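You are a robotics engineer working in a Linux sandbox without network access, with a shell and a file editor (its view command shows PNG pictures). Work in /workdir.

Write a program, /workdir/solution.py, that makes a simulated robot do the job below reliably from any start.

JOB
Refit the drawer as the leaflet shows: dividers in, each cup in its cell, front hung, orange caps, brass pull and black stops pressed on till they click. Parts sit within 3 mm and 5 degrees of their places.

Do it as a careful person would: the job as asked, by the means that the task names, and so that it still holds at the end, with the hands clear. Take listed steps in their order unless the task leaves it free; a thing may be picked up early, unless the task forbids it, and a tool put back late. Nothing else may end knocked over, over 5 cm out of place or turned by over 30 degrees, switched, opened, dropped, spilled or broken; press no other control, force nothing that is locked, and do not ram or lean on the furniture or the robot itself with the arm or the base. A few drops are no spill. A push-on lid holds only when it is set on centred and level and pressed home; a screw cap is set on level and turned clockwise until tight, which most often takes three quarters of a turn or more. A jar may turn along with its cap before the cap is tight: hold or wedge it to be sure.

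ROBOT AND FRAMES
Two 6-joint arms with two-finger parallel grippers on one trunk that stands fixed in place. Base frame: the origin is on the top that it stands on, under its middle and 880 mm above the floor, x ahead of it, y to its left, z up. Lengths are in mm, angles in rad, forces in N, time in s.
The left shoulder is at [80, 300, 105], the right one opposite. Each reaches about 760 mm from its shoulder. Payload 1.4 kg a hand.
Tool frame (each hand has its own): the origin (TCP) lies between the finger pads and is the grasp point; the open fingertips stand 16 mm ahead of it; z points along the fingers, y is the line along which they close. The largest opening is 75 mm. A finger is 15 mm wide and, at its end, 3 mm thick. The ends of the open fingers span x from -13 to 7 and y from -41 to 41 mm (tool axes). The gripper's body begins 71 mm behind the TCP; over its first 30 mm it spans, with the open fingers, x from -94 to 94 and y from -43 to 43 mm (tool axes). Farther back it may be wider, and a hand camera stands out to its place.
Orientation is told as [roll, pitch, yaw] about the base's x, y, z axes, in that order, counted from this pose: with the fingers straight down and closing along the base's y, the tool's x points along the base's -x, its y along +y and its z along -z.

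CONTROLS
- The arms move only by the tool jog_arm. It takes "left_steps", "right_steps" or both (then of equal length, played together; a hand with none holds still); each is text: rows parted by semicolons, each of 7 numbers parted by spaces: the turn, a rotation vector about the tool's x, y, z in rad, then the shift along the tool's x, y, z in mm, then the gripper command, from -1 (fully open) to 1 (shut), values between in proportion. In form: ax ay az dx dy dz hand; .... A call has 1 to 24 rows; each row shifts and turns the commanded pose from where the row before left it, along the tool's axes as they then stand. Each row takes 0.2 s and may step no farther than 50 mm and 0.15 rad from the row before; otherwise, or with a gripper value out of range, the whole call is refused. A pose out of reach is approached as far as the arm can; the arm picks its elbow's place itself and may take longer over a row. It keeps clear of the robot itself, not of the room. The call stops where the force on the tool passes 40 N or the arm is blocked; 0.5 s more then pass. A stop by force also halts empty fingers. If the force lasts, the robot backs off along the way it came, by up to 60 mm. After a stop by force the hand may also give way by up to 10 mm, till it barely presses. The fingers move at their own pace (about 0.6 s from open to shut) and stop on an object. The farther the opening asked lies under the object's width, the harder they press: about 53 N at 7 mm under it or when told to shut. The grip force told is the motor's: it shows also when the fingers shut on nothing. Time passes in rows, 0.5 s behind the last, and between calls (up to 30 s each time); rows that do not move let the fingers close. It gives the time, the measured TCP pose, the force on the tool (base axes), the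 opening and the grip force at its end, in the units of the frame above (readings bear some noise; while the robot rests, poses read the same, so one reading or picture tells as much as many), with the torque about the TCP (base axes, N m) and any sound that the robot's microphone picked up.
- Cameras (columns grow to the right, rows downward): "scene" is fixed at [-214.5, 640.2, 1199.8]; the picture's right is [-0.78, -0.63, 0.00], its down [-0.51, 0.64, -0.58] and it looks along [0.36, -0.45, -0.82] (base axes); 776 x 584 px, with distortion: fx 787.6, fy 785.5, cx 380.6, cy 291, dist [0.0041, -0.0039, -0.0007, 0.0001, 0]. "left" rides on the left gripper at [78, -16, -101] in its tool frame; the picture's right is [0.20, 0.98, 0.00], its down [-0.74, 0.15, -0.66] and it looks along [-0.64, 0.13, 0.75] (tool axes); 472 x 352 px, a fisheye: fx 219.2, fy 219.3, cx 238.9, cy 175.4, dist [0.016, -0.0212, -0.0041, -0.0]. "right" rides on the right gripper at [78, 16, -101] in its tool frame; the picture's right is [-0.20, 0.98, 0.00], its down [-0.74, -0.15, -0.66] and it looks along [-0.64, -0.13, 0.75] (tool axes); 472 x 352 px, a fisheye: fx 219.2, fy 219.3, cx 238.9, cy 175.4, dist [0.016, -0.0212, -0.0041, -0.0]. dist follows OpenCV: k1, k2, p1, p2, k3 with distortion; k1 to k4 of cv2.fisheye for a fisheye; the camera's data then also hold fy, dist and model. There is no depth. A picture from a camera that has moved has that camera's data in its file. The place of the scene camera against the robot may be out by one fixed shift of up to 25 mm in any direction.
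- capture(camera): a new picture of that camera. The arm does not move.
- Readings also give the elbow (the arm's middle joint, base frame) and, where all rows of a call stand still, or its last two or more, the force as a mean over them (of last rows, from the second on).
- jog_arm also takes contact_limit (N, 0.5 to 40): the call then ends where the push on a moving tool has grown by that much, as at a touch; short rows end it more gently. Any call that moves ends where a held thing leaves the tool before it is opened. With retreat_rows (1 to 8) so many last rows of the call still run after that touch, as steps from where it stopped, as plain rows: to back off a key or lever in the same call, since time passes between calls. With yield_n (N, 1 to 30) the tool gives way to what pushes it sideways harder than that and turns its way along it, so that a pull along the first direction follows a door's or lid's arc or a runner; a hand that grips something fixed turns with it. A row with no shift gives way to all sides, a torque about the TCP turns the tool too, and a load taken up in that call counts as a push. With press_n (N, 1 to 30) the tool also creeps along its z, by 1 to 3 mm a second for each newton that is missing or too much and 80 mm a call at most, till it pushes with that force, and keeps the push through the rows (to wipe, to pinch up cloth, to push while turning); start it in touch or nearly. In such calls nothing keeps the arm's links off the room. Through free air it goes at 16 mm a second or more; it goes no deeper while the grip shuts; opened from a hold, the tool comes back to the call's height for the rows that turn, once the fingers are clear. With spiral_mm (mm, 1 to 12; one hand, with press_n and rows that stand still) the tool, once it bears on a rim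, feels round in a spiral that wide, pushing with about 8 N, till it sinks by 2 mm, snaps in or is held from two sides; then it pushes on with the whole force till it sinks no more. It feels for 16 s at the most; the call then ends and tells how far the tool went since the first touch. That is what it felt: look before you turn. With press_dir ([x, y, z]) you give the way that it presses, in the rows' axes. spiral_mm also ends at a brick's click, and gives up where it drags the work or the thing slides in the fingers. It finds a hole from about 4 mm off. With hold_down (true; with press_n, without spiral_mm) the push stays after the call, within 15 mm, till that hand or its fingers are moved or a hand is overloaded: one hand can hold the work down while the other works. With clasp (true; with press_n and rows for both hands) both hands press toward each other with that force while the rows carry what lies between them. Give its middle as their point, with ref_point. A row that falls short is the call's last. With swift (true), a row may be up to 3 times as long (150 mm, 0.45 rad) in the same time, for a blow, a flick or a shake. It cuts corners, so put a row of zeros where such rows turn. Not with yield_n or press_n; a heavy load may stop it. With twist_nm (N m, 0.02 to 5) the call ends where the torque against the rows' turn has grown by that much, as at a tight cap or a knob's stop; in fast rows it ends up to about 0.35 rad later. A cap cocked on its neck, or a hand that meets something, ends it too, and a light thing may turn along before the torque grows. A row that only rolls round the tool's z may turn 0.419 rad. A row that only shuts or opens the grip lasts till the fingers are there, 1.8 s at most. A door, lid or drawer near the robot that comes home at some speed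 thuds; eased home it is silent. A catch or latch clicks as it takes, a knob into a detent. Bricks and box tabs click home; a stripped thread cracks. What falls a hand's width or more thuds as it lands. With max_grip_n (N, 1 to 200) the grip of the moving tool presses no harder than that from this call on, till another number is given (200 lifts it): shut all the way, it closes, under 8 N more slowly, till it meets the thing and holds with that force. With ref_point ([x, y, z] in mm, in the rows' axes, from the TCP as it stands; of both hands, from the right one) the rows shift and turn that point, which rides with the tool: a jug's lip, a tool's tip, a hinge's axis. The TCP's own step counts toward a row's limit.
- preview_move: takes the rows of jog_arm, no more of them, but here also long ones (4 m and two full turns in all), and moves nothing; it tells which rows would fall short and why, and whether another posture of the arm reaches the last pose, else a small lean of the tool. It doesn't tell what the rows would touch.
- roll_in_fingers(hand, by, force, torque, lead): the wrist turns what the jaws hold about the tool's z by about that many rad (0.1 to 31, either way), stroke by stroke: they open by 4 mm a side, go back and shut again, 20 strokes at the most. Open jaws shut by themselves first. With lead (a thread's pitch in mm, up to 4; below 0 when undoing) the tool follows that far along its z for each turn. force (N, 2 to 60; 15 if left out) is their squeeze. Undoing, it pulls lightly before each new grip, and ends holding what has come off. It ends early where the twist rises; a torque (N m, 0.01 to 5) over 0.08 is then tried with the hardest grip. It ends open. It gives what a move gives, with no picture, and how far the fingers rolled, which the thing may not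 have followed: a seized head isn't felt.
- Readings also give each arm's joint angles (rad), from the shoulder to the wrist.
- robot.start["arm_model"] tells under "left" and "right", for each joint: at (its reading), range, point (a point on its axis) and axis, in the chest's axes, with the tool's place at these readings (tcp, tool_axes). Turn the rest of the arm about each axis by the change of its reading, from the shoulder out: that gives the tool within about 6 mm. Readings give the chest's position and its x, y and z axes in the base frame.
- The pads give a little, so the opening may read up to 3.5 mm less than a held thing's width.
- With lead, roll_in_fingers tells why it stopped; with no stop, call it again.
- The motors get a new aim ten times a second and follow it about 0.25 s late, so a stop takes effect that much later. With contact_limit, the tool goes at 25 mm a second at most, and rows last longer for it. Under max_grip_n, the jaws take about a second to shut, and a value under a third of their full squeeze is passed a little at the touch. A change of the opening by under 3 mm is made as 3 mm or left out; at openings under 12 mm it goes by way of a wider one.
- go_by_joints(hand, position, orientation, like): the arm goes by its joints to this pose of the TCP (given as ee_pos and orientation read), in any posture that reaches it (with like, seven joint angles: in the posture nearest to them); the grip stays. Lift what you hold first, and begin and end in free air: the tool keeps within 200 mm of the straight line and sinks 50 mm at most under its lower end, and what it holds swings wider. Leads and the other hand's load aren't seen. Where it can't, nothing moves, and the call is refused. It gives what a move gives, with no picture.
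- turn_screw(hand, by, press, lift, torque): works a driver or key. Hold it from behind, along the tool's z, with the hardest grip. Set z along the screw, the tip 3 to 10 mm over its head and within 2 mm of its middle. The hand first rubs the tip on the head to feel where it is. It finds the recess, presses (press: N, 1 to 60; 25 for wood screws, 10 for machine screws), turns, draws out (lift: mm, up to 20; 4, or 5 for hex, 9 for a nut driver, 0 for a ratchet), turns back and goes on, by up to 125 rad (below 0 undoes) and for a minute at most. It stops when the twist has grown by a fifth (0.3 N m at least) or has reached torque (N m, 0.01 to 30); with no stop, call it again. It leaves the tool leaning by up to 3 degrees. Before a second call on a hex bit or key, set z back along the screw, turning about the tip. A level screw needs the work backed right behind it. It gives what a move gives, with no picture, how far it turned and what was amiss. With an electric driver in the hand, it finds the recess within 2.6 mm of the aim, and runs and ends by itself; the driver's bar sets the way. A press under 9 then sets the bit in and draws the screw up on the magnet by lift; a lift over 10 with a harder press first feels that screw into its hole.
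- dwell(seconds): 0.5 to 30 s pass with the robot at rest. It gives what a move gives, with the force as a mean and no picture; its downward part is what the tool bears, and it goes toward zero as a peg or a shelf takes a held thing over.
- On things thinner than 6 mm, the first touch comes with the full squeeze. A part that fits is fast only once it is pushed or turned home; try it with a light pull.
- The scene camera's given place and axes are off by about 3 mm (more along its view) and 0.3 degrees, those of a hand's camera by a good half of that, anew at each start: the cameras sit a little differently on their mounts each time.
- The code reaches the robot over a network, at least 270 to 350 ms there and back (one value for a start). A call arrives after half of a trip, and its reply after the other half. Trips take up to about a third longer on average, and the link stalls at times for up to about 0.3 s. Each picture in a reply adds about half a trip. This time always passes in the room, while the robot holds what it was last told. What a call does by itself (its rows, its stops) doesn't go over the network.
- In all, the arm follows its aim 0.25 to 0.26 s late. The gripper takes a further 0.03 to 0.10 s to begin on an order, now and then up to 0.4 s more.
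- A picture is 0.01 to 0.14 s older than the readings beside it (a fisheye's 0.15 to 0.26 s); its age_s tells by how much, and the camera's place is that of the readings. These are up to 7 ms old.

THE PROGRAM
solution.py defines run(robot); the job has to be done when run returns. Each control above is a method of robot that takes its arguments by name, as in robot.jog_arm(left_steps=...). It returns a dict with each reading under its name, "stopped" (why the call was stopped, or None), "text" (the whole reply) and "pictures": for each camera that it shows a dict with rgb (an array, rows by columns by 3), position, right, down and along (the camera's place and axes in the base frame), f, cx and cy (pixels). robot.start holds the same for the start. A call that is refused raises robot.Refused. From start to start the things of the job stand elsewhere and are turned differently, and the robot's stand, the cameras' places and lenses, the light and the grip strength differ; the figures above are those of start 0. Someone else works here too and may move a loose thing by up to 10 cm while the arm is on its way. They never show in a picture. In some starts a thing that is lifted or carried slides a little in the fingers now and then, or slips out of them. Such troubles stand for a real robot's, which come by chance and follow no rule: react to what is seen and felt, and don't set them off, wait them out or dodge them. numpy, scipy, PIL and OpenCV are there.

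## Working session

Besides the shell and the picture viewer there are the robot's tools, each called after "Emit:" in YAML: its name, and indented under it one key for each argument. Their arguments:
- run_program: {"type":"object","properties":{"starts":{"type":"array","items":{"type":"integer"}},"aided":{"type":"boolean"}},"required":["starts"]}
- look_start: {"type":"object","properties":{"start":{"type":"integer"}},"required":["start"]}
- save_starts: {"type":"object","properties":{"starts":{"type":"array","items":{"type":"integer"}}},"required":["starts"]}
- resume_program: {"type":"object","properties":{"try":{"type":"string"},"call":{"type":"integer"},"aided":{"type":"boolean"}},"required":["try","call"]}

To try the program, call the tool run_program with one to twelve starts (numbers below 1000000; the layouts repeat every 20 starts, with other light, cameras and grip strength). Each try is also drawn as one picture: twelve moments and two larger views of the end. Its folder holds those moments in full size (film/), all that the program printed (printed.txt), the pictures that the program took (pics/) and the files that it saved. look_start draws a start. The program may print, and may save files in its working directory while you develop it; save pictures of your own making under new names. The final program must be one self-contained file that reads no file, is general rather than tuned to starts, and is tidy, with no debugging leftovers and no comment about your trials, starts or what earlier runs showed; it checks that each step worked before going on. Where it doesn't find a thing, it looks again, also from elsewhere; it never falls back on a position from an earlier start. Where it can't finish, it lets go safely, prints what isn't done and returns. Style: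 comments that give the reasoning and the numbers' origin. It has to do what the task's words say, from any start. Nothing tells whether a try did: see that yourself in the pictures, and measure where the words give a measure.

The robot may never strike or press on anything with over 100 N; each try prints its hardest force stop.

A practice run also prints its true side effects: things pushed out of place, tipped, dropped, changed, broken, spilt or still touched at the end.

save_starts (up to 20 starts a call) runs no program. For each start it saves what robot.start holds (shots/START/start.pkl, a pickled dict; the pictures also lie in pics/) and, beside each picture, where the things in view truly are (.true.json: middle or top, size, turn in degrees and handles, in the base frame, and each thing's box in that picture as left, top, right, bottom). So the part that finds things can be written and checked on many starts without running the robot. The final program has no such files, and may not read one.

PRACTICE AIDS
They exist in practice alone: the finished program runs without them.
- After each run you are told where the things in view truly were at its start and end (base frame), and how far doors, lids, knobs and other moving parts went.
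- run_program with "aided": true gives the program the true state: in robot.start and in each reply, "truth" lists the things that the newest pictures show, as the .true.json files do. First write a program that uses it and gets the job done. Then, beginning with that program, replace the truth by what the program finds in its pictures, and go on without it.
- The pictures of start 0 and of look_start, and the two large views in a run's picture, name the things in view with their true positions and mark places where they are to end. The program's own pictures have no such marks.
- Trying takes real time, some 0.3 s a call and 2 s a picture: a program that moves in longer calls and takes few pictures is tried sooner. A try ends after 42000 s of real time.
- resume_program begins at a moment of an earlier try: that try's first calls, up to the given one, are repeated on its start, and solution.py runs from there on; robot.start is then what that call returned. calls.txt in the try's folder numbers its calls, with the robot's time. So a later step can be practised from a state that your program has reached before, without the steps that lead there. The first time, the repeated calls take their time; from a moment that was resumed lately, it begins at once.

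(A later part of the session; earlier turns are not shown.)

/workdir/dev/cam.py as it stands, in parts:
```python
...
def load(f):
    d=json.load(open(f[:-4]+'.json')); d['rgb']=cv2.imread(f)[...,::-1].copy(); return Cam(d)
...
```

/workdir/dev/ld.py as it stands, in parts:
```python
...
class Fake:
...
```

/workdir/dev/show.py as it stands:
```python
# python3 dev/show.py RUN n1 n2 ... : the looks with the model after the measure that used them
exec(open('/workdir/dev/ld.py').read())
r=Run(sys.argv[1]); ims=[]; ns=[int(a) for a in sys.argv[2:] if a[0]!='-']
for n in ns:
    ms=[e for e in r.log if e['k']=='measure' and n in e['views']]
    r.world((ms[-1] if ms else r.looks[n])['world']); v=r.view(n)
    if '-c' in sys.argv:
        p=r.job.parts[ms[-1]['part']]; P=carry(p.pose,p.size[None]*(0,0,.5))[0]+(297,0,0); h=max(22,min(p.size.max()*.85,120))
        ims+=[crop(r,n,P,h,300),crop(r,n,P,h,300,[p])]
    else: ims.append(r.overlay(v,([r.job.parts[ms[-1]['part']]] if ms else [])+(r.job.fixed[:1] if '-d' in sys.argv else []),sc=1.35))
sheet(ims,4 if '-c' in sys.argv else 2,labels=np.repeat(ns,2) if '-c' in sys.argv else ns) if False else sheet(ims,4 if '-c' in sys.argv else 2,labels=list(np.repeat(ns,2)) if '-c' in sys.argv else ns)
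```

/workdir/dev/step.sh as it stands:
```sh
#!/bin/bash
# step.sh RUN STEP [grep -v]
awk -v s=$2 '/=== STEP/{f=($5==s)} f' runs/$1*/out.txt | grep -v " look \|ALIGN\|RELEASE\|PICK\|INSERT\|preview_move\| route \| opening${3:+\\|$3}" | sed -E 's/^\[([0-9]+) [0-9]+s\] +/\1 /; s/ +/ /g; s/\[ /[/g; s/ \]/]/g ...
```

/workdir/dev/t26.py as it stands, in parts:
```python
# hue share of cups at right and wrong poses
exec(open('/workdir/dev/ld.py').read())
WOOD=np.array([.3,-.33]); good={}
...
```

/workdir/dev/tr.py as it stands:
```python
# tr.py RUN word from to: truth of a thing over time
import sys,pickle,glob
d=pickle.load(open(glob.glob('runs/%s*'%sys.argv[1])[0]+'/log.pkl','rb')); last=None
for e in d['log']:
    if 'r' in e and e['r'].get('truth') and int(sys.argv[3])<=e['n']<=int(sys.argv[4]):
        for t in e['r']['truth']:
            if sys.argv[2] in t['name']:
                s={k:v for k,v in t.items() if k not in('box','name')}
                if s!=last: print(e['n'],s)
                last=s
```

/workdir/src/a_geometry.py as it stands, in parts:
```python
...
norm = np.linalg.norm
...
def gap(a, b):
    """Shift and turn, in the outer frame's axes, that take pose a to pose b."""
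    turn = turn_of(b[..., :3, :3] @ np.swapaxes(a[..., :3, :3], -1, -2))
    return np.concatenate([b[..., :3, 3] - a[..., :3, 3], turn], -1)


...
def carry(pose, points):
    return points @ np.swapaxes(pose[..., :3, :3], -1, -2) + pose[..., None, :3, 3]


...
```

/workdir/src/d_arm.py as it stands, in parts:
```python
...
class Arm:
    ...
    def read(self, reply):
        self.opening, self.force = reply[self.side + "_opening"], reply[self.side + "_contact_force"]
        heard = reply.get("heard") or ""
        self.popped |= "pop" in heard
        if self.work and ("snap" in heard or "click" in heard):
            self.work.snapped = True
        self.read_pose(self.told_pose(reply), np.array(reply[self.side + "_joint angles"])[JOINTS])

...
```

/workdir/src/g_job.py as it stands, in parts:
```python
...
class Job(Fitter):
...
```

```bash
cd /workdir; cat dev/ld.py; ls runs | tr '\n' ' '; python3 dev/show.py 034_start118 476 477 -c; 
```

```text
# load sources + a run's log for offline work
import sys,pickle,time,glob
exec(''.join(open(f).read() for f in sorted(glob.glob('/workdir/src/*.py'))))
np.set_printoptions(precision=2,suppress=True,linewidth=190)
class Fake:
    class Refused(Exception): pass
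    def preview_move(s,**k): return dict(text='')
def showp(T): return '%s %s' % (np.round(T[:3, 3] + (297, 0, 0), 1), np.round(np.degrees(Rotation.from_matrix(T[:3, :3]).as_euler('xyz')), 1))
MM=np.array([1,1,1,1e3,1e3,1e3])
class Run:
    def __init__(s,name):
        s.dir=glob.glob('/workdir/runs/%s*'%name)[0]; d=pickle.load(open(s.dir+'/log.pkl','rb')); s.log=d['log']; s.states=d['states']
        s.robot=Fake(); s.robot.start=s.log[0]['r']; s.job=Job(s.robot); s.looks={e['n']:e for e in s.log if e['k']=='look'}
        if s.states:
            for a,d in zip((s.job.left,s.job.right),pickle.loads(s.states[min(s.states)])['arms']): a.__dict__.update(d)
    def world(s,w):
        for p,d in zip(s.job.parts,w['parts']):
            if len(d)==4: p.pose,p.known,p.found,p.placed=d[0].copy(),*d[1:]
        for a,(pose,o) in zip((s.job.left,s.job.right),w['hands']):
            a.opening=o; a.load=None; a.update_bodies(); a.hand.pose=pose.copy()
    def at(s,n):
        for e in s.looks.values():
            if e['n']<=n:
                a=getattr(s.job,e['side']); a.state=e['state']; a.angles=e['angles']; a.motors=e['motors']; a.command=e['command']; last=e
        s.world(last['world'])
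    def view(s,n):
        e=s.looks[n]; a=getattr(s.job,e['side']); rgb=cv2.imdecode(e['png'],1)
        o=e['world']['hands'][e['side']=='right'][1]
        v=View(a.lens,e['pose'].copy(),a.lens.mask(make_hand(o),a.mount),rgb); v.arm=a; v.rgb=rgb; v.n=n; v.located=e['located']; return v
    def overlay(s,view,things,sc=2,dots=True,label=''):
        im=cv2.resize(view.rgb,None,fx=sc,fy=sc,interpolation=cv2.INTER_CUBIC)
        if dots:
          for th in things:
            for e in view.visible_edges([th],s.job.obstacles(view.arm)):
              for t in (.25,.75):
                u=(view.pixels(e[0]*t+e[1]*(1-t))+.5)*sc-.5; cv2.circle(im,tuple(np.round(u*16).astype(int)),10,(0,255,0) if isinstance(th,Part) else (0,255,255),-1,cv2.LINE_AA,4)
        im=np.ascontiguousarray(im[::-1,::-1]); return im
def sheet(ims,cols,f='v/a.png',labels=None):
    ims=[np.ascontiguousarray(i) for i in ims]
    for i,l in zip(ims,labels or []): cv2.putText(i,str(l),(4,14),0,.5,(255,255,0),1)
    while len(ims)%cols: ims.append(ims[0]*0)
    cv2.imwrite('/workdir/'+f,np.vstack([np.hstack(ims[i:i+cols]) for i in range(0,len(ims),cols)])[...,::-1])
def crop(r,n,P,half=45,size=400,things=(),gain=1.3):
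    """virtual pinhole view toward P (base frame), up = z"""
    v=r.view(n); P=np.array(P,float)-(297,0,0); eye=v.pose[:3,3]; w=(P-eye)/norm(P-eye); up=np.array([0,0,1.]) if abs(w[2])<.95 else np.array([1.,0,0])
    rt=np.cross(w,up); rt/=norm(rt); dn=np.cross(w,rt); g=(np.arange(size)-size/2+.5)/size*2*half
    pts=P+g[None,:,None]*rt+g[:,None,None]*dn; px=v.pixels(pts).astype(np.float32)
    im=cv2.remap(v.rgb,px,None,cv2.INTER_CUBIC); im=(255*np.clip(im/255.*gain,0,1)**.8).astype(np.uint8)
    def to(Q):
        d=Q-eye; d=d/(d@w)[...,None]*norm(P-eye); return (np.stack([d@rt,d@dn],-1)/half/2*size+size/2-.5)
    for th in things:
        for e in v.visible_edges([th],th.solids()):
            for t in (.15,.5,.85): cv2.circle(im,tuple(np.round(to(e[0]*t+e[1]*(1-t))*16).astype(int)),12,(0,255,255),-1,cv2.LINE_AA,4)
    return im
def view_list(r):
    import re
    return [(int(m[1]),np.array(m[2].split(),float)+(0 if 1 else 0),m[3]) for m in re.finditer(r'\[(\d+) \d+s\] VIEW \[(.*?)\] (.*)',open(r.dir+'/printed.txt').read())]
def truth(dirname, which='start'):
    import json,re
    n=int(dirname.split('start')[-1])%20; out={}
    for f in glob.glob('/workdir/shots/%d/pics/*scene.true.json'%n):
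        d=json.load(open(f))
        for t in (d if isinstance(d,list) else d.get('things',d)): out[t['name'],tuple(t['centre'])]=t
    T=[]
    for (name,c),t in out.items():
        nm={'sage drawer front panel':'front','brass edge pull':'brass pull','locking cap':'orange cap','rubber stop':'black stop'}.get(name,name.replace(' insert',''))
        if not any(w in nm for w in ('front','pull','cap','stop','divider',' cup')): continue
        yaw=np.radians(t['yaw']+(0 if 'divider' in nm else 90)); c=np.array(c)
        if nm=='front': c=c+(0,-17.5,0)
        T.append((nm,upright(c[0]-297,c[1],t['foot_top_z'][0],yaw)))
    return T
def spy_search(job):
    f=job.search
    def g(part,*a,**k):
        fit=f(part,*a,**k); job.spied.append((part.name,fit,part.pose.copy())); return fit
    job.search=g; job.spied=[]
002_start1 003_start1 004_start1 005_start0 005_start1 006_start2 007_start0 008_start1 009_start0 010_start0 011_start0 012_start0 012_start1 013_start2 014_start3 014_start4 015_start0 016_start20 016_start21 016_start22 016_start23 016_start24 016_start25 016_start26 016_start27 016_start28 016_start29 016_start30 016_start31 017_start32 017_start33 017_start34 017_start35 017_start36 017_start37 017_start38 017_start39 018_start40 018_start41 018_start42 018_start43 019_start44 019_start45 019_start46 019_start47 020_start48 020_start49 020_start50 020_start51 020_start52 020_start53 021_start0 022_start0 023_start54 023_start55 023_start56 023_start57 023_start58 023_start59 023_start60 023_start61 024_start54 024_start55 024_start56 024_start58 024_start59 025_start62 025_start63 025_start64 025_start65 025_start66 025_start67 025_start68 025_start69 025_start70 025_start71 025_start72 025_start73 026_start74 026_start75 026_start76 026_start77 026_start78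 026_start79 026_start80 026_start81 026_start82 026_start83 026_start84 026_start85 027_start76 027_start77 028_start76 028_start77 029_start86 029_start87 029_start88 029_start89 029_start90 029_start91 029_start92 029_start93 029_start94 029_start95 029_start96 029_start97 030_start92 031_start92 032_start86 032_start92 032_start96 033_start100 033_start101 033_start102 033_start103 033_start104 033_start105 033_start106 033_start107 033_start112 033_start127 033_start98 033_start99 034_start108 034_start109 034_start110 034_start111 034_start113 034_start114 034_start115 034_start116 034_start117 034_start118 034_start119 034_start120 
```

```bash
cd /workdir; cat src/c_vision.py
```

```text
# ---------------------------------------------------------------- pictures

def camera_pose(picture):
    pose = frame(picture["position"])
    u, _, vt = np.linalg.svd(np.array([picture["right"], picture["down"], picture["along"]]).T)
    pose[:3, :3] = u @ vt
    return pose


class Lens:
    """A hand camera's fisheye."""

    def __init__(self, picture):
        self.focal = np.array([picture["f"], picture["fy"]])
        self.centre = np.array([picture["cx"], picture["cy"]])
        self.dist = np.r_[np.asarray(picture["dist"])[::-1], 1]
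        self.shape = picture["rgb"].shape[:2]

    def project(self, points):
        off_axis = norm(points[..., :2], axis=-1) + 1e-9
        angle = np.arctan2(off_axis, points[..., 2])
        bounded = np.minimum(angle, 1.2)            # the polynomial folds back farther out
        scale = angle * np.polyval(self.dist, bounded ** 2) / off_axis
        return points[..., :2] * scale[..., None] * self.focal + self.centre

    def mask(self, hand, mount):
        """The pixels that show the room: inside the image circle and beside the own hand."""
        covered = np.zeros(self.shape, np.uint8)
        weights = np.linspace(0, 1, 5)[:, None, None, None]
        for corners in carry(inv(mount), hand.corners):
            filled = (corners[:, None] * weights + corners[None] * (1 - weights)).reshape(-1, 3)
            cv2.fillConvexPoly(covered, cv2.convexHull(self.project(filled).astype(np.int32)), 1)
        free = np.zeros(self.shape, np.uint8)
        cv2.circle(free, tuple(int(v) for v in self.centre), 228, 1, -1)
        free[:2] = free[-2:] = free[:, :2] = free[:, -2:] = 0
        return (free > 0) & (cv2.dilate(covered, np.ones((5, 5), np.uint8)) == 0)


class View:
    """A camera at a pose in the kit's frame, with or without a picture."""

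    def __init__(self, lens, pose, mask, rgb=None):
        self.lens, self.pose, self.mask = lens, pose, mask
        if rgb is not None:
            # Logarithms make a contrast the same in light and shade; colour counts double,
            # since shadows change it little.
            self.logs = np.log(rgb.astype(np.float32) + 12)
            self.tones = 2 * self.logs - self.logs.mean(2, keepdims=True)

    def pixels(self, points):
        return self.lens.project((points - self.pose[:3, 3]) @ self.pose[:3, :3])

    def shows(self, points, solids):
        """Which points are in the picture with nothing in front of them."""
        column, row = np.rint(self.pixels(points)).astype(int).T
        seen = self.mask[row.clip(0, self.mask.shape[0] - 1), column.clip(0, self.mask.shape[1] - 1)]
        seen[seen] = ~hidden(points[seen], self.pose[:3, 3], solids)
        return seen

    def colours(self, points, solids):
        """For the points that it shows, as logarithms: red and blue over green, and brightness."""
        column, row = np.rint(self.pixels(points[self.shows(points, solids)])).astype(int).T
        return self.logs[row, column] @ np.array([(1, -1, 0), (0, -1, 1), (1 / 3, 1 / 3, 1 / 3)]).T

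    def detail(self, points):
        """How well it shows level edges at these points: best from 150 mm or less, straight above."""
        rays = self.pose[:3, 3] - points
        distance = norm(rays, axis=-1)
        return np.minimum(150 / distance, 1) * np.maximum(rays[..., 2], 0) / distance

    def visible_edges(self, things, solids):
        edges = np.concatenate([thing.edges(self.pose[:3, 3]) for thing in things])
        for share in (0.15, 0.85):
            edges = edges[self.shows(edges[:, 0] * share + edges[:, 1] * (1 - share), solids)]
        return edges[norm(self.pixels(edges[:, 0]) - self.pixels(edges[:, 1]), axis=1) > 2]

    def slopes(self, edges, centre):
        """Per edge piece: pixels that it moves sideways for each mm and rad of a motion about
        centre, its normal in the picture, and a weight that grows with its length there."""
        along = self.pixels(edges[:, 1]) - self.pixels(edges[:, 0])
        length = norm(along, axis=1) + 1e-9
        normal = along[:, ::-1] * (-1, 1) / length[:, None]
        middle = edges.mean(1)
        moves = self.pixels(middle[:, None] + 0.01 * np.eye(3)) - self.pixels(middle)[:, None]
        slope = (moves * normal[:, None]).sum(2) / 0.01
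        return np.hstack([slope, np.cross(middle - centre, slope)]), normal, np.minimum(length / 12, 1)

    def contrasts(self, edges, normal, reach, step):
        """Per edge piece: the contrast across it at offsets from -reach to reach pixels."""
        shares = np.linspace(0.12, 0.88, 7)[:, None]
        spots = self.pixels(edges[:, :1] * (1 - shares) + edges[:, 1:] * shares)
        offsets = np.arange(-reach - 1, reach + 1.01, step)
        grid = (spots[:, :, None] + offsets[:, None] * normal[:, None, None]).astype(np.float32)
        if not len(edges):
            return np.zeros((0, len(offsets) - round(2 / step)))
        tones = cv2.remap(self.tones, grid.reshape(-1, len(offsets), 2), None, cv2.INTER_CUBIC,
                          borderMode=cv2.BORDER_REPLICATE).reshape(*grid.shape[:3], 3).mean(1)
        span = round(2 / step)
        return norm(tones[:, span:] - tones[:, :-span], axis=2) / np.sqrt(3)


PIXEL_NOISE = 0.5       # how well one edge piece is located, in pixels


def probe(sights, move, centre, reach, step):
    """Slopes, weights and contrasts of the edges of all sights (view, edges) after a motion."""
    found = []
    for view, edges in sights:
        edges = carry(move, edges)
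        slopes, normal, weight = view.slopes(edges, centre)
        found.append((slopes, weight, view.contrasts(edges, normal, reach, step)))
    return [np.concatenate(column) for column in zip(*found)]


def rough_fit(sights, centre, spread):
    """Search the motions that the covariance spread allows, from blurred to sharp contrasts."""
    root = np.linalg.cholesky(spread)
    slopes = np.concatenate([view.slopes(edges, centre)[0] for view, edges in sights]) @ root
    blur = np.percentile(norm(slopes, axis=1), 80)
    reach = int(np.clip(3 * blur + 10, 12, 45))
    _, weight, contrast = probe(sights, np.eye(4), centre, reach, 1.0)
    contrast = contrast / (contrast + 0.15)         # a faint edge counts nearly like a strong one
    slopes, rows = slopes.astype(np.float32), np.arange(len(slopes)) * (2 * reach + 1)
    tries, scatter = RNG.normal(size=(3000, 6)).astype(np.float32), 0.5
    for width in np.geomspace(np.clip(blur / 3, 1, 3), 0.7, 7):
        ridge = gaussian_filter1d(contrast, width, axis=1)
        ridge = (ridge - uniform_filter1d(ridge, 21, axis=1)) * weight[:, None] * width
        ridge[:, [0, -1]] = 0
        offsets = (tries @ slopes.T + (reach + 0.5)).astype(np.int32).clip(0, 2 * reach)
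        score = ridge.ravel()[rows + offsets].sum(1) - 0.15 * (tries ** 2).sum(1)
        best = tries[np.argsort(-score)[:80]]
        noise = RNG.normal(size=(1600, 6)) * RNG.uniform(0.1, 1, (1600, 1)) * scatter
        tries = np.concatenate([best, np.repeat(best, 20, 0) + noise]).astype(np.float32)
        scatter *= 0.62
    return root @ best[0]


def register(sights, centre, spread):
    """Find the motion about centre that lays the edges on those in the pictures.

    Gives the motion (shift and turn), the information that the pictures hold about it, and for
    each edge piece how surely it has found a partner, and the most that this could be.
    """
    count = sum(len(edges) for _, edges in sights)
    if count < 4:
        return np.zeros(6), np.zeros((6, 6)), np.zeros(count), np.zeros(count)
    step = rough_fit(sights, centre, spread)
    for widths in ((1.5, 1.2, 1.0), (0.8, 0.6, 0.6, 0.6)):
        slopes, weight, contrast = probe(sights, motion(step, centre), centre + step[:3], 5, 0.5)
        before, here, after = contrast[:, :-2], contrast[:, 1:-1], contrast[:, 2:]
        peak = (here > before) & (here >= after) & (here > 0.03)
        shift = 0.5 * (before - after) / np.minimum(before - 2 * here + after, -1e-9)
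        place = (np.arange(1, contrast.shape[1] - 1) + np.where(peak, shift, 0)) * 0.5 - 5
        strength = np.where(peak, here / (here + 0.12), 0)
        rows, more = np.arange(len(slopes)), np.zeros(6)
        for width in widths:
            odds = strength * np.exp(-0.5 * ((place - (slopes @ more)[:, None]) / width) ** 2)
            partner = odds.argmax(1)
            trust = weight * odds[rows, partner] ** 2 / (odds.sum(1) + 1e-9)
            information = slopes.T @ (slopes * trust[:, None]) / PIXEL_NOISE ** 2
            pull = slopes.T @ (trust * place[rows, partner]) / PIXEL_NOISE ** 2
            more = np.linalg.solve(information + inv(spread), pull - inv(spread) @ step)
        step = gap(frame(centre), frame(centre + step[:3] + more[:3], more[3:]) @ frame(turn=step[3:]))
    return step, information, trust, weight


def spread_of(shifts, turns, axes=np.eye(3)):
    """The covariance of a pose with these standard errors along and about the given axes."""
    both = np.kron(np.eye(2), axes)
    return both @ np.diag(np.r_[shifts, turns] ** 2) @ both.T


CELL = 1.5      # mm per cell of a map
MAP = np.stack(np.meshgrid(np.arange(384) * CELL - 280, np.arange(640) * CELL - 480, indexing="ij"), -1)


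def edge_map(views, height):
    """The edges that the views show on a level plane; only those at that height add up.

    An edge is a complex number with twice its normal's angle, so that its sign doesn't matter.
    """
    points, total, weights = np.dstack([MAP, np.full(MAP.shape[:2], height)]), 0, 0.5
    for view in views:
        pixels = view.pixels(points).astype(np.float32)
        tones = cv2.GaussianBlur(cv2.remap(view.tones, pixels, None, cv2.INTER_LINEAR), (0, 0), 0.7)
        along_x, along_y = np.gradient(tones, axis=(0, 1))
        edges = ((along_x + 1j * along_y) ** 2).mean(2)
        weight = view.detail(points) * cv2.remap(view.mask.astype(np.uint8), pixels, None, cv2.INTER_NEAREST)
        total, weights = total + weight * edges / (np.abs(edges) + 0.05 ** 2), weights + weight
    return total / weights


def matches(edges, outline, yaws, count):
    """The likeliest places (x, y, yaw) of an outline of level edge pieces on a map, with scores."""
    spectrum = fft2(edges.astype(np.complex64))
    best, turns = np.full(edges.shape, -np.inf), np.zeros(edges.shape)
    shares = np.linspace(0.05, 0.95, 10)[:, None, None]
    for yaw in yaws:
        turned = carry(upright(0, 0, 0, yaw), outline)
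        along = (turned[:, 1] - turned[:, 0]) @ (1, 1j, 0)
        cells = np.rint((turned[:, 0] * shares + turned[:, 1] * (1 - shares)) / CELL).astype(int)
        stamp = np.zeros(edges.shape, np.complex64)
        np.add.at(stamp, (cells[..., 0], cells[..., 1]), np.tile(-along ** 2 / np.abs(along), (10, 1)))
        score = ifft2(spectrum * fft2(stamp).conj()).real / (10 * np.abs(along).sum())
        turns[score > best], best = yaw, np.maximum(score, best)
    peaks = np.argwhere(best == maximum_filter(best, 9))
    peaks = peaks[np.argsort(-best[tuple(peaks.T)])[:count]]
    return [(*MAP[i, j], turns[i, j], best[i, j]) for i, j in peaks]


def colour_at(points, views, solids):
    """The middling colour that the views show at some points."""
    samples = np.vstack([np.zeros((0, 3))] + [view.colours(points, solids) for view in views])
    return np.median(samples, 0) if len(samples) else np.full(3, np.nan)
```

View /workdir/v/a.png

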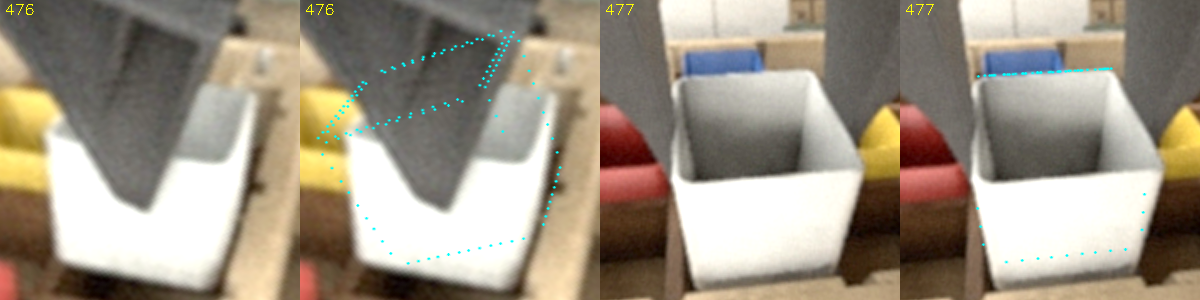

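```bash
cd /workdir; cat > dev/t40.py <<'E'
# wide searches in track: are they right?
exec(open('/workdir/dev/ld.py').read())
import collections
rows=[]
for dn in sorted(glob.glob('runs/02[69]_*')+glob.glob('runs/03[34]_*')):
    try: d=pickle.load(open(dn+'/log.pkl','rb'))
    except Exception as e: continue
    log=d['log']; rb=Fake(); rb.start=log[0]['r']; job=Job(rb)
    tr={e['n']:e['r'].get('truth') for e in log if 'r' in e and e['r'].get('truth')}
    cur=None
    for i,e in enumerate(log):
        if e['k']!='measure': continue
        p=job.parts[e['part']]; sp=np.linalg.eigvalsh(e['spread'][3:,3:]).max()**.5
        kind={0.03:'m',0.06:'s1',0.25:'s2'}.get(round(sp,2))
        if kind=='m': cur=e['fit']; continue
        if kind is None or cur is None: continue
        acc=e['fit']>cur+.03
        key={'front':'front','brass pull':'pull'}.get(p.name,p.name.replace('short ','').replace('long ',''))
        def err(T):
            c=carry(T,p.size[None]*(0,0,.5))[0]+(297,0,0); best=None
            for n in e['views']:
                for t in tr.get(n) or []:
                    if key in t['name'] and 'centre' in t:
                        cc=np.array(t['centre'])
                        if key=='front': cc=cc-T[:3,0]*17.5-T[:3,2]*3
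                        dd=norm(cc-c)
                        if best is None or dd<best[0]: best=(dd,abs(np.degrees(np.arccos(min(T[2,2],1)))-t.get('tilt',0)))
            return best
        eb,ea=err(e['before']),err(e['after'])
        g=gap(e['before'],e['after'])
        if eb: rows.append((dn[5:],e['n'],p.name,kind,len(e['views']),cur,e['fit'],acc,norm(g[:3]),np.degrees(norm(g[3:])),eb,ea))
        if acc: cur=e['fit']
pickle.dump(rows,open('v/t40.pkl','wb'))
c=collections.Counter((r[2],r[3],r[7]) for r in rows); 
for k in sorted(c): print(k,c[k])
E
OMP_NUM_THREADS=1 python3 dev/t40.py; python3 - <<'E'
import pickle
rows=pickle.load(open('/workdir/v/t40.pkl','rb'))
import collections
c=collections.Counter()
for r in rows:
    if r[7] and (r[8]>3 or r[9]>3):
        eb=r[10][0]+r[10][1]*.7; ea=r[11][0]+r[11][1]*.7
        c[r[2],r[3],'better' if ea<eb-1.5 else 'worse' if ea>eb+1.5 else 'same']+=1
for k in sorted(c): print(k,c[k])
E
```

```text
('brass pull', 's1', np.False_) 35
('brass pull', 's1', np.True_) 26
('brass pull', 's2', np.False_) 7
('front', 's1', np.False_) 44
('front', 's1', np.True_) 20
('front', 's2', np.False_) 38
('front', 's2', np.True_) 11
('long divider', 's1', np.False_) 18
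('long divider', 's1', np.True_) 12
('long divider', 's2', np.False_) 18
('long divider', 's2', np.True_) 2
('short divider', 's1', np.False_) 40
('short divider', 's1', np.True_) 27
('short divider', 's2', np.False_) 44
('short divider', 's2', np.True_) 2
('front', 's1', 'better') 3
('front', 's1', 'same') 1
('front', 's1', 'worse') 8
('front', 's2', 'better') 4
('front', 's2', 'same') 2
('front', 's2', 'worse') 2
('long divider', 's1', 'better') 2
('long divider', 's1', 'same') 2
('long divider', 's1', 'worse') 4
('long divider', 's2', 'better') 1
('short divider', 's1', 'better') 7
('short divider', 's1', 'same') 1
('short divider', 's1', 'worse') 4
('short divider', 's2', 'worse') 1
```

```bash
cd /workdir; sed -i "s/        def err(T):/        if 'cup' in key: key=key.split()[0]+' '\n        def err(T):/" dev/t40.py; OMP_NUM_THREADS=1 python3 dev/t40.py | grep cup; python3 - <<'E'
import pickle
rows=pickle.load(open('/workdir/v/t40.pkl','rb'))
import collections
c=collections.Counter()
for r in rows:
    if r[7] and (r[8]>3 or r[9]>3):
        eb=r[10][0]+r[10][1]*.7; ea=r[11][0]+r[11][1]*.7
        v='better' if ea<eb-1.5 else 'worse' if ea>eb+1.5 else 'same'
        c[r[2],r[3],v]+=1
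        if '118' not in r[0]: print(r[0][:13],r[1],r[2][:9],r[3],r[4],'%.2f %.2f mv %.0f %.0f'%(r[5],r[6],r[8],r[9]),'err %.0f %.0f -> %.0f %.0f'%(*r[10],*r[11]),v)
for k in sorted(c): print(k,c[k])
E
```

```text
('blue cup', 's1', np.True_) 3
('red cup', 's1', np.False_) 3
('red cup', 's1', np.True_) 2
('red cup', 's2', np.False_) 3
('white cup', 's1', np.False_) 28
('white cup', 's1', np.True_) 19
('white cup', 's2', np.False_) 19
('white cup', 's2', np.True_) 19
('yellow cup', 's1', np.False_) 15
('yellow cup', 's1', np.True_) 3
('yellow cup', 's2', np.False_) 9
('yellow cup', 's2', np.True_) 7
026_start74 515 front s2 2 0.35 0.38 mv 3 1 err 3 1 -> 1 1 better
026_start75 112 long divi s1 1 0.35 0.46 mv 7 0 err 9 2 -> 10 1 same
026_start75 212 short div s1 1 0.31 0.51 mv 8 1 err 8 1 -> 2 0 better
026_start75 568 front s1 1 0.42 0.47 mv 9 0 err 8 0 -> 8 1 same
026_start76 64 long divi s1 1 0.42 0.52 mv 4 2 err 1 0 -> 3 1 worse
026_start78 656 front s2 1 0.30 0.34 mv 19 10 err 103 9 -> 95 0 better
026_start81 65 long divi s1 1 0.40 0.45 mv 4 3 err 0 1 -> 3 0 worse
026_start82 64 long divi s1 1 0.39 0.48 mv 3 2 err 0 0 -> 3 2 worse
026_start82 148 short div s1 1 0.33 0.46 mv 7 0 err 6 1 -> 1 1 better
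026_start82 189 short div s1 1 0.31 0.36 mv 4 2 err 4 2 -> 1 0 better
026_start82 232 short div s1 1 0.30 0.38 mv 5 0 err 1 1 -> 5 1 worse
026_start84 107 long divi s1 1 0.34 0.46 mv 6 1 err 4 0 -> 3 1 same
026_start84 243 short div s2 1 0.39 0.43 mv 5 4 err 1 0 -> 5 2 worse
026_start84 286 short div s1 1 0.34 0.53 mv 10 1 err 10 1 -> 0 0 better
029_start88 248 long divi s2 1 0.20 0.29 mv 20 0 err 48 1 -> 28 0 better
029_start88 257 long divi s1 2 0.24 0.33 mv 9 0 err 26 1 -> 16 1 better
029_start88 868 short div s1 1 0.39 0.45 mv 4 1 err 1 1 -> 4 1 worse
029_start88 1112 short div s1 1 0.41 0.44 mv 6 0 err 4 1 -> 5 0 same
029_start90 521 front s2 2 0.41 0.44 mv 4 0 err 2 0 -> 3 0 same
029_start91 440 yellow cu s2 2 0.38 0.45 mv 29 33 err 1 1 -> 21 33 worse
029_start91 447 yellow cu s1 2 0.38 0.42 mv 5 0 err 21 34 -> 21 34 same
029_start91 453 yellow cu s2 2 0.38 0.42 mv 15 1 err 22 34 -> 24 34 worse
029_start91 499 yellow cu s1 1 0.27 0.33 mv 3 3 err 19 42 -> 20 39 same
029_start91 499 yellow cu s2 1 0.33 0.43 mv 10 7 err 20 39 -> 24 33 same
029_start91 507 yellow cu s2 2 0.25 0.41 mv 29 26 err 24 32 -> 4 6 better
029_start91 617 front s2 1 0.38 0.42 mv 3 2 err 1 0 -> 1 1 same
029_start91 639 front s1 1 0.40 0.46 mv 3 0 err 1 0 -> 4 0 worse
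029_start94 190 short div s1 1 0.34 0.55 mv 6 0 err 8 1 -> 2 0 better
029_start95 487 front s1 1 0.41 0.51 mv 7 0 err 4 0 -> 8 0 worse
033_start100 454 white cup s2 2 0.31 0.46 mv 21 18 err 14 17 -> 1 3 better
033_start101 225 short div s1 1 0.34 0.45 mv 6 0 err 9 1 -> 3 1 better
033_start101 423 white cup s1 1 0.37 0.48 mv 4 0 err 3 2 -> 1 3 same
033_start101 486 front s1 1 0.33 0.47 mv 9 0 err 6 1 -> 9 1 worse
033_start102 280 short div s1 1 0.29 0.47 mv 6 1 err 11 2 -> 6 1 better
033_start104 241 long divi s1 1 0.40 0.47 mv 5 1 err 6 1 -> 1 0 better
033_start104 625 front s1 1 0.40 0.57 mv 8 0 err 3 0 -> 9 0 worse
033_start104 633 front s1 2 0.34 0.52 mv 10 0 err 9 0 -> 1 0 better
033_start112 542 front s2 1 0.41 0.47 mv 4 0 err 8 0 -> 10 0 worse
033_start99 498 front s1 1 0.39 0.49 mv 11 0 err 7 0 -> 10 1 worse
034_start108 197 short div s1 1 0.40 0.44 mv 3 0 err 1 0 -> 3 0 worse
034_start108 489 white cup s2 2 0.22 0.37 mv 25 21 err 16 22 -> 1 3 better
034_start111 192 short div s1 1 0.38 0.42 mv 4 0 err 1 0 -> 3 0 worse
034_start114 514 front s2 1 0.40 0.52 mv 13 1 err 8 1 -> 16 1 worse
034_start114 522 front s1 2 0.28 0.38 mv 15 3 err 15 0 -> 5 1 better
034_start114 522 front s2 2 0.38 0.47 mv 5 2 err 5 1 -> 1 1 better
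034_start117 511 front s1 1 0.34 0.43 mv 4 1 err 5 1 -> 8 0 worse
034_start119 455 white cup s1 2 0.24 0.28 mv 5 3 err 17 22 -> 17 19 better
034_start119 455 white cup s2 2 0.28 0.41 mv 25 24 err 17 19 -> 1 3 better
034_start119 461 white cup s1 2 0.42 0.47 mv 3 1 err 1 3 -> 3 2 same
034_start119 471 white cup s2 2 0.26 0.48 mv 19 17 err 12 14 -> 1 3 better
('front', 's1', 'better') 3
('front', 's1', 'same') 1
('front', 's1', 'worse') 8
('front', 's2', 'better') 4
('front', 's2', 'same') 2
('front', 's2', 'worse') 2
('long divider', 's1', 'better') 2
('long divider', 's1', 'same') 2
('long divider', 's1', 'worse') 4
('long divider', 's2', 'better') 1
('short divider', 's1', 'better') 7
('short divider', 's1', 'same') 1
('short divider', 's1', 'worse') 4
('short divider', 's2', 'worse') 1
('white cup', 's1', 'better') 3
('white cup', 's1', 'same') 5
('white cup', 's1', 'worse') 2
('white cup', 's2', 'better') 10
('white cup', 's2', 'worse') 6
('yellow cup', 's1', 'same') 2
('yellow cup', 's2', 'better') 1
('yellow cup', 's2', 'same') 1
('yellow cup', 's2', 'worse') 2
```

```bash
cd /workdir; python3 - <<'E'
import pickle
rows=pickle.load(open('/workdir/v/t40.pkl','rb'))
for r in rows:
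    if r[7] and (r[8]>3 or r[9]>3) and '118' in r[0]:
        print(r[0][:13],r[1],r[2][:9],r[3],r[4],'%.2f %.2f mv %.0f %.0f'%(r[5],r[6],r[8],r[9]),'err %.0f %.0f -> %.0f %.0f'%(*r[10],*r[11]))
E
for r in 034_start108 034_start119 033_start100; do echo == $r; W=130 bash dev/step.sh $r 10 follow | head -24; done; python3 dev/tr.py 034_start108 white 470 492 | cut -c1-140
```

```text
034_start118 105 long divi s1 1 0.34 0.42 mv 7 2 err 4 0 -> 4 2
034_start118 477 white cup s2 2 0.42 0.47 mv 19 26 err 2 1 -> 11 23
034_start118 482 white cup s1 2 0.37 0.42 mv 3 0 err 14 1 -> 14 1
034_start118 492 white cup s1 2 0.30 0.41 mv 7 0 err 11 1 -> 13 1
034_start118 492 white cup s2 2 0.41 0.44 mv 14 1 err 13 1 -> 1 0
034_start118 570 white cup s1 2 0.41 0.51 mv 4 0 err 3 0 -> 6 0
034_start118 624 white cup s2 2 0.32 0.41 mv 17 22 err 1 0 -> 14 20
034_start118 637 white cup s1 2 0.14 0.31 mv 17 4 err 20 19 -> 17 16
034_start118 643 white cup s2 2 0.34 0.48 mv 14 16 err 18 16 -> 1 0
034_start118 649 white cup s2 2 0.37 0.41 mv 13 16 err 1 0 -> 10 14
034_start118 660 white cup s2 2 0.33 0.40 mv 13 17 err 10 17 -> 3 0
034_start118 669 white cup s2 2 0.38 0.46 mv 14 17 err 2 1 -> 10 15
034_start118 683 white cup s2 2 0.30 0.45 mv 18 24 err 15 21 -> 2 1
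034_start118 690 white cup s2 2 0.33 0.45 mv 22 24 err 1 1 -> 16 21
034_start118 702 white cup s1 2 0.29 0.33 mv 5 0 err 16 25 -> 16 25
034_start118 702 white cup s2 2 0.33 0.41 mv 19 25 err 16 25 -> 3 1
034_start118 712 white cup s2 2 0.40 0.43 mv 21 24 err 1 1 -> 15 21
034_start118 725 white cup s1 2 0.24 0.31 mv 5 0 err 16 26 -> 16 26
034_start118 725 white cup s2 2 0.31 0.42 mv 19 25 err 16 26 -> 3 1
034_start118 750 white cup s1 1 0.18 0.28 mv 7 6 err 6 7 -> 2 2
034_start118 827 front s1 1 0.38 0.42 mv 4 1 err 1 1 -> 5 1
034_start118 848 front s1 1 0.29 0.39 mv 10 1 err 7 0 -> 12 0
034_start118 856 front s1 2 0.29 0.37 mv 9 0 err 12 0 -> 4 0
034_start118 859 front s2 2 0.32 0.36 mv 4 1 err 3 1 -> 2 1
== 034_start108
447 === STEP 10 real 3345
452 grip right white cup pick [402.7 -326.1 73.1] [-0.1 -17. -0.] w 52 place [225.5 0. 86.6] [0. -17.2 0.] final
457 search white cup 1 fit 0.4 moved [-0.1 0.2 0.0] at [405.3 -326. 16.5] [-0. -0.1 -0.5]
464 m white cup 1 fit 0.4 moved [-1.3 0.7 1.3] at [227.6 5.3 111.7] [0.3 2.1 0.2]
472 m white cup 2 fit 0.4 moved [0.1 0.4 -0.5] at [228.5 4.6 90.6] [0.3 0.6 -0.1]
475 m white cup 2 fit 0.4 moved [0.0 -0.1 -0.1] at [228.4 0.2 91.6] [0. 0.2 0.1]
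478 m white cup 2 fit 0.4 moved [0.0 -0.0 0.0] at [229.4 -1.1 78.] [-0. -0.4 0.1]
482 STIR
484 SINK False offset [-7.0 2.1 24.1] [24.5 24.9 23.4 23.7]
489 m white cup 2 fit 0.2 moved [-4.8 0.9 -4.8] at [223.8 1.6 86.4] [0.1 1.4 0.3]
489 search white cup 2 fit 0.2 moved [-0.5 -0. 1.0] at [223.3 1.5 87.5] [0.1 1. 0.3]
489 search white cup 2 fit 0.3 moved [23.4 -1.0 7.5] at [247.3 0.5 94.] [0.1 -19.9 0.5]
489 SETBACK the right arm cannot reach
492 grip right white cup pick [223.6 0.2 148.1] [-0.4 -19.4 0.3] w 52 place [92.4 51.8 58.9] [-0.5 0.5 0.2] RELAY
492 SET_DOWN
497 m white cup 1 fit 0.5 moved [0.7 -0.0 0.8] at [98.8 55. 21.6] [-0. -1.1 0.5]
502 search white cup 1 fit 0.5 moved [-1.0 -1.3 0.0] at [98.4 52. 0.1] [0. 0. -0.]
506 grip right white cup pick [127.7 49.1 56.6] [3.3 -17.2 89.] w 2.5 place [257.7 -3. 86.5] [3.2 -17.2 89.] final
512 search white cup 1 fit 0.5 moved [0.7 -0.3 -0.7] at [99.2 51.7 -0.6] [-0.2 -0.1 0.4]
520 m white cup 1 fit 0.4 moved [0.6 -1.7 1.7] at [226.3 -2.6 115.1] [-1.8 0.1 -0.8]
528 m white cup 2 fit 0.4 moved [-1.1 1.5 -1.9] at [227. 2.8 89.8] [-0.4 -0.1 0.]
531 m white cup 2 fit 0.4 moved [-0.1 0.6 -0.4] at [227.6 0.9 91.2] [2. 0.2 0.3]
534 m white cup 2 fit 0.4 moved [0.3 -0.5 0.7] at [229.4 -1.1 78.] [0.1 -0. -0.1]
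534 search white cup 2 fit 0.4 moved [0.2 -0.1 0.1] at [229.6 -1.2 78.1] [0.2 -0. -0.1]
== 034_start119
413 === STEP 10 real 3153
418 grip right white cup pick [401.6 -326. 72.3] [-0. -25.8 0.3] w 52 place [224.2 0. 86.] [0. -25.8 0.] final
423 search white cup 1 fit 0.4 moved [0.5 0.7 -0.1] at [406.6 -325.2 16.2] [0.1 -0.1 0.3]
430 m white cup 1 fit 0.4 moved [-1.5 0.3 0.8] at [226.3 1. 111.] [-0.2 1.4 -0.1]
438 m white cup 2 fit 0.4 moved [0.4 0.2 -0.4] at [227.8 3. 89.8] [0.2 0.3 -0.1]
441 m white cup 2 fit 0.4 moved [-0.0 0.0 0.0] at [228.4 -0.5 90.8] [-0.1 -0.1 0.2]
444 m white cup 2 fit 0.4 moved [-0.2 -0.1 0.2] at [229.1 -0.8 77.1] [-0.1 -0.1 0.1]
448 STIR
450 SINK False offset [-6.3 3.2 25.0] [25.1 26.0 24.1 24.9]
455 m white cup 2 fit 0.2 moved [-4.5 -1.2 -5.7] at [223.7 -0.9 86.4] [0.1 1.1 0.3]
455 search white cup 2 fit 0.2 moved [2.4 -0.1 -4.7] at [226.2 -1. 81.6] [0.1 3.7 0.3]
455 search white cup 2 fit 0.4 moved [20.9 1.1 14.5] at [247.1 0.2 96.1] [-0.2 -20.4 0.]
458 m white cup 2 fit 0.4 moved [-0.2 -0.0 0.5] at [230. -0.4 92.7] [-0.1 -0.5 -0.]
461 m white cup 2 fit 0.4 moved [0.5 -0.0 -0.7] at [229.8 -0.2 77.5] [0.1 -0.2 0.]
461 search white cup 2 fit 0.4 moved [-2.6 -0.4 1.6] at [227.2 -0.7 79.1] [0.1 1. -0.]
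464 STIR
466 SINK False offset [-4.2 -0.0 28.8] [28.7 29.4 28.1 28.8]
471 m white cup 2 fit 0.2 moved [-3.7 1.6 -5.6] at [224. 1.2 85.7] [-0.1 3.4 -0.1]
471 search white cup 2 fit 0.2 moved [-0.0 -0.0 -0.3] at [224. 1.2 85.3] [-0.1 3.6 -0.1]
471 search white cup 2 fit 0.4 moved [18.1 -0.7 5.6] at [242.2 0.4 91.3] [-0.1 -13.9 -0.1]
471 SETBACK the right arm cannot reach
474 grip right white cup pick [225.2 -0.2 146.] [-0. -8.2 -0.2] w 52 place [86.2 -68.6 57.2] [0.1 5.7 16.] RELAY
474 SET_DOWN
478 m white cup 1 fit 0.4 moved [0.4 -0.4 0.1] at [90.1 -66.1 19.3] [0. -0.4 15.8]
== 033_start100
412 === STEP 10 real 2656
417 grip right white cup pick [403.3 -326.2 72.5] [0. -17.2 0.1] w 52 place [225.5 0. 86.6] [0. -17.2 0.] final
422 search white cup 1 fit 0.5 moved [0.3 -0.3 0.1] at [406.5 -326.5 16.1] [-0.1 -0.4 -0.4]
429 m white cup 1 fit 0.4 moved [-1.9 0.2 1.7] at [227.4 -0.7 111.2] [-0.5 1.3 0.]
437 m white cup 2 fit 0.5 moved [0.2 0.3 -0.9] at [228.4 1.8 89.] [0.5 0.4 0.]
440 m white cup 2 fit 0.5 moved [0.1 0.2 -0.2] at [228.6 -0.1 91.3] [-0. 0.1 0.1]
443 m white cup 2 fit 0.5 moved [-0.4 0.0 0.2] at [229.1 0.1 78.4] [0.1 0. 0.1]
447 STIR
449 SINK False offset [-4.7 1.7 27.5] [27.8 28.3 26.7 27.3]
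454 m white cup 2 fit 0.3 moved [-3.6 -0.2 -5.1] at [224. 0.1 85.9] [-0.1 1.7 -0.1]
454 search white cup 2 fit 0.3 moved [0.4 0.0 -0.4] at [224.5 0.2 85.4] [-0.2 1.7 -0.2]
454 search white cup 2 fit 0.4 moved [19.6 0.3 6.2] at [243.7 0.4 92.1] [-0.6 -15.9 0.4]
457 m white cup 2 fit 0.4 moved [-0.2 0.0 0.2] at [228.7 -0.2 91.1] [-0. 0. -0.2]
460 m white cup 2 fit 0.4 moved [-0.3 -0.0 0.4] at [229.2 -0.6 77.2] [-0.2 -0.2 -0.2]
464 SINK True offset [0.5 0.4 2.0] [1.9 1.9 2.1 2.1]
469 search white cup 2 fit 0.5 moved [1.2 -1.2 -1.0] at [230.3 -0.8 31.] [0. 0.1 -0.1]
469 CHECK yes
470 {'centre': [230.0, 4.0, 116.0], 'size': [52.0, 60.0, 52.0], 'yaw': -90.0, 'tilt': 1, 'foot_top_z': [89.0, 142.0]}
473 {'centre': [230.0, 0.0, 117.0], 'size': [52.0, 60.0, 52.0], 'yaw': -89.0, 'tilt': 2, 'foot_top_z': [90.0, 144.0]}
475 {'centre': [230.0, 0.0, 117.0], 'size': [52.0, 60.0, 52.0], 'yaw': -89.0, 'tilt': 2, 'foot_top_z': [90.0, 143.0]}
476 {'centre': [231.0, -1.0, 103.0], 'size': [52.0, 60.0, 52.0], 'yaw': -89.0, 'tilt': 2, 'foot_top_z': [76.0, 130.0]}
479 {'centre': [231.0, 0.0, 91.0], 'size': [52.0, 60.0, 52.0], 'yaw': -89.0, 'tilt': 2, 'foot_top_z': [64.0, 118.0]}
480 {'centre': [229.0, 0.0, 87.0], 'size': [52.0, 60.0, 52.0], 'yaw': -89.0, 'tilt': 9, 'foot_top_z': [57.0, 118.0]}
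481 {'centre': [229.0, 0.0, 84.0], 'size': [52.0, 60.0, 52.0], 'yaw': -89.0, 'tilt': 15, 'foot_top_z': [51.0, 117.0]}
482 {'centre': [230.0, 1.0, 83.0], 'size': [52.0, 60.0, 52.0], 'yaw': -89.0, 'tilt': 20, 'foot_top_z': [48.0, 118.0]}
483 {'centre': [231.0, 1.0, 82.0], 'size': [52.0, 60.0, 52.0], 'yaw': -89.0, 'tilt': 22, 'foot_top_z': [47.0, 118.0]}
486 {'centre': [231.0, 0.0, 121.0], 'size': [52.0, 60.0, 52.0], 'yaw': -89.0, 'tilt': 22, 'foot_top_z': [85.0, 157.0]}
487 {'centre': [239.0, 0.0, 119.0], 'size': [52.0, 60.0, 52.0], 'yaw': -90.0, 'tilt': 23, 'foot_top_z': [83.0, 155.0]}
492 {'centre': [240.0, -1.0, 119.0], 'size': [52.0, 60.0, 52.0], 'yaw': -90.0, 'tilt': 23, 'foot_top_z': [83.0, 156.0]}
```

```bash
cd /workdir; cat > dev/t41.py <<'E'
# cups: model against truth at the entry
exec(open('/workdir/dev/ld.py').read())
import collections,re
rows=collections.defaultdict(list)
for dn in sorted(glob.glob('runs/02[69]_*')+glob.glob('runs/03[34]_*')):
    try: d=pickle.load(open(dn+'/log.pkl','rb'))
    except Exception as e: continue
    log=d['log']; rb=Fake(); rb.start=log[0]['r']; job=Job(rb)
    tr={e['n']:e['r'].get('truth') for e in log if 'r' in e and e['r'].get('truth')}
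    done=set()
    for i,e in enumerate(log):
        if e['k']!='measure': continue
        p=job.parts[e['part']]
        if 'cup' not in p.name or p.name in done or len(e['views'])!=2 or not 70<e['after'][2,3]<82: continue
        done.add(p.name); key=p.name.split()[0]+' '
        T=e['after']; c=carry(T,p.size[None]*(0,0,.5))[0]+(297,0,0)
        ts=[t for n in e['views'] for t in tr.get(n) or [] if key in t['name'] and 'cup' in t['name']]
        if not ts: continue
        goal={'white':(228.5,0),'blue':(365.5,0),'red':(297,60),'yellow':(297,-60)}[key[:-1]]
        rows[p.name].append([*(ts[0]['centre']-c),*(np.array(ts[0]['centre'][:2])-goal),ts[0]['tilt'],e['fit'],int(dn.split('start')[1])])
for k,v in rows.items():
    v=np.array(v); print(k,len(v),'mean',v.mean(0)[:-1],'sd',v.std(0)[:-1])
print(np.array(rows['white cup'])[:,[0,3,4,5,7]].round(1).tolist())
E
OMP_NUM_THREADS=1 python3 dev/t41.py; for c in 7 8 9 10; do echo step $c; for r in runs/02[69]_* runs/03[34]_*; do awk "/=== STEP $c /{f=1} /=== STEP $((c+1)) /{f=0} f" $r/out.txt | grep -c "SINK False"; done | tr '\n' ' '; echo; done
```

```text
blue cup 46 mean [ 0.49 -0.3  -0.23  1.09 -0.83  1.72  0.52] sd [0.5  0.36 0.38 0.71 0.52 0.61 0.04]
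red cup 46 mean [ 0.19  0.02 -0.48  0.74 -0.37  1.37  0.53] sd [0.55 0.46 0.41 1.01 0.87 0.67 0.04]
yellow cup 45 mean [ 0.59 -0.1  -0.14  0.8  -0.53  1.24  0.51] sd [1.82 0.45 2.61 0.75 0.65 0.43 0.05]
white cup 44 mean [ 0.61 -0.36 -0.51  1.43 -0.75  1.68  0.48] sd [0.74 0.41 0.51 0.62 0.86 0.51 0.05]
[[0.2, 1.5, -1.0, 2.0, 74.0], [-0.4, 0.5, 0.0, 2.0, 75.0], [-0.7, 1.5, -1.0, 2.0, 76.0], [1.3, 1.5, -2.0, 1.0, 77.0], [0.2, -0.5, -1.0, 1.0, 78.0], [0.1, 1.5, -1.0, 2.0, 79.0], [-0.2, 1.5, 0.0, 1.0, 80.0], [0.2, 1.5, 0.0, 2.0, 81.0], [1.5, 1.5, -1.0, 2.0, 83.0], [0.2, 1.5, -1.0, 2.0, 84.0], [0.9, 1.5, -1.0, 2.0, 85.0], [0.4, 1.5, -2.0, 2.0, 86.0], [1.0, 1.5, 0.0, 1.0, 87.0], [0.5, 1.5, 0.0, 2.0, 90.0], [1.5, 2.5, 0.0, 2.0, 91.0], [0.6, 1.5, -1.0, 1.0, 92.0], [0.0, 0.5, -1.0, 2.0, 93.0], [1.7, 1.5, 0.0, 2.0, 94.0], [0.1, 2.5, 0.0, 2.0, 95.0], [-0.5, 1.5, 1.0, 1.0, 97.0], [1.9, 2.5, 0.0, 2.0, 100.0], [1.1, 1.5, -2.0, 2.0, 101.0], [2.0, 1.5, 0.0, 2.0, 102.0], [0.3, 1.5, -1.0, 2.0, 103.0], [0.5, 0.5, 0.0, 1.0, 104.0], [0.4, 1.5, -1.0, 0.0, 105.0], [0.6, 1.5, 0.0, 1.0, 106.0], [-0.3, 0.5, -1.0, 2.0, 107.0], [0.5, 1.5, -1.0, 2.0, 112.0], [0.8, 2.5, -2.0, 2.0, 127.0], [1.8, 1.5, -1.0, 2.0, 98.0], [0.4, 0.5, -1.0, 1.0, 99.0], [1.8, 2.5, -1.0, 2.0, 108.0], [1.3, 1.5, -2.0, 2.0, 109.0], [0.2, 0.5, 0.0, 2.0, 110.0], [0.3, 1.5, -2.0, 2.0, 111.0], [-0.7, 1.5, 0.0, 1.0, 113.0], [1.2, 1.5, 0.0, 2.0, 114.0], [-0.5, 0.5, 1.0, 2.0, 115.0], [0.3, 1.5, 0.0, 1.0, 116.0], [0.6, 1.5, -3.0, 2.0, 117.0], [1.1, 1.5, -2.0, 2.0, 118.0], [1.9, 2.5, -1.0, 1.0, 119.0], [1.0, 1.5, -1.0, 2.0, 120.0]]
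step 7
0 0 0 0 0 0 0 0 0 0 0 0 0 0 0 0 0 0 0 0 0 0 0 0 0 0 0 0 0 0 0 0 0 0 0 0 0 0 0 0 0 0 0 0 0 0 0 0 
step 8
0 0 0 0 0 0 0 0 0 0 0 0 0 0 0 0 0 0 0 0 0 0 0 0 0 0 0 0 0 0 0 0 0 0 0 0 0 0 0 0 0 0 0 0 0 0 0 0 
step 9
0 0 0 0 0 0 0 0 0 0 0 0 0 0 0 0 0 0 0 0 0 0 0 0 0 0 0 0 0 0 0 0 0 0 0 0 0 0 0 0 0 0 0 0 0 0 0 0 
step 10
0 0 0 0 0 0 0 0 0 0 0 0 0 0 0 0 0 0 0 0 0 0 0 0 1 0 0 0 0 0 0 0 0 0 0 0 1 0 0 0 0 0 0 0 0 12 2 0 
```

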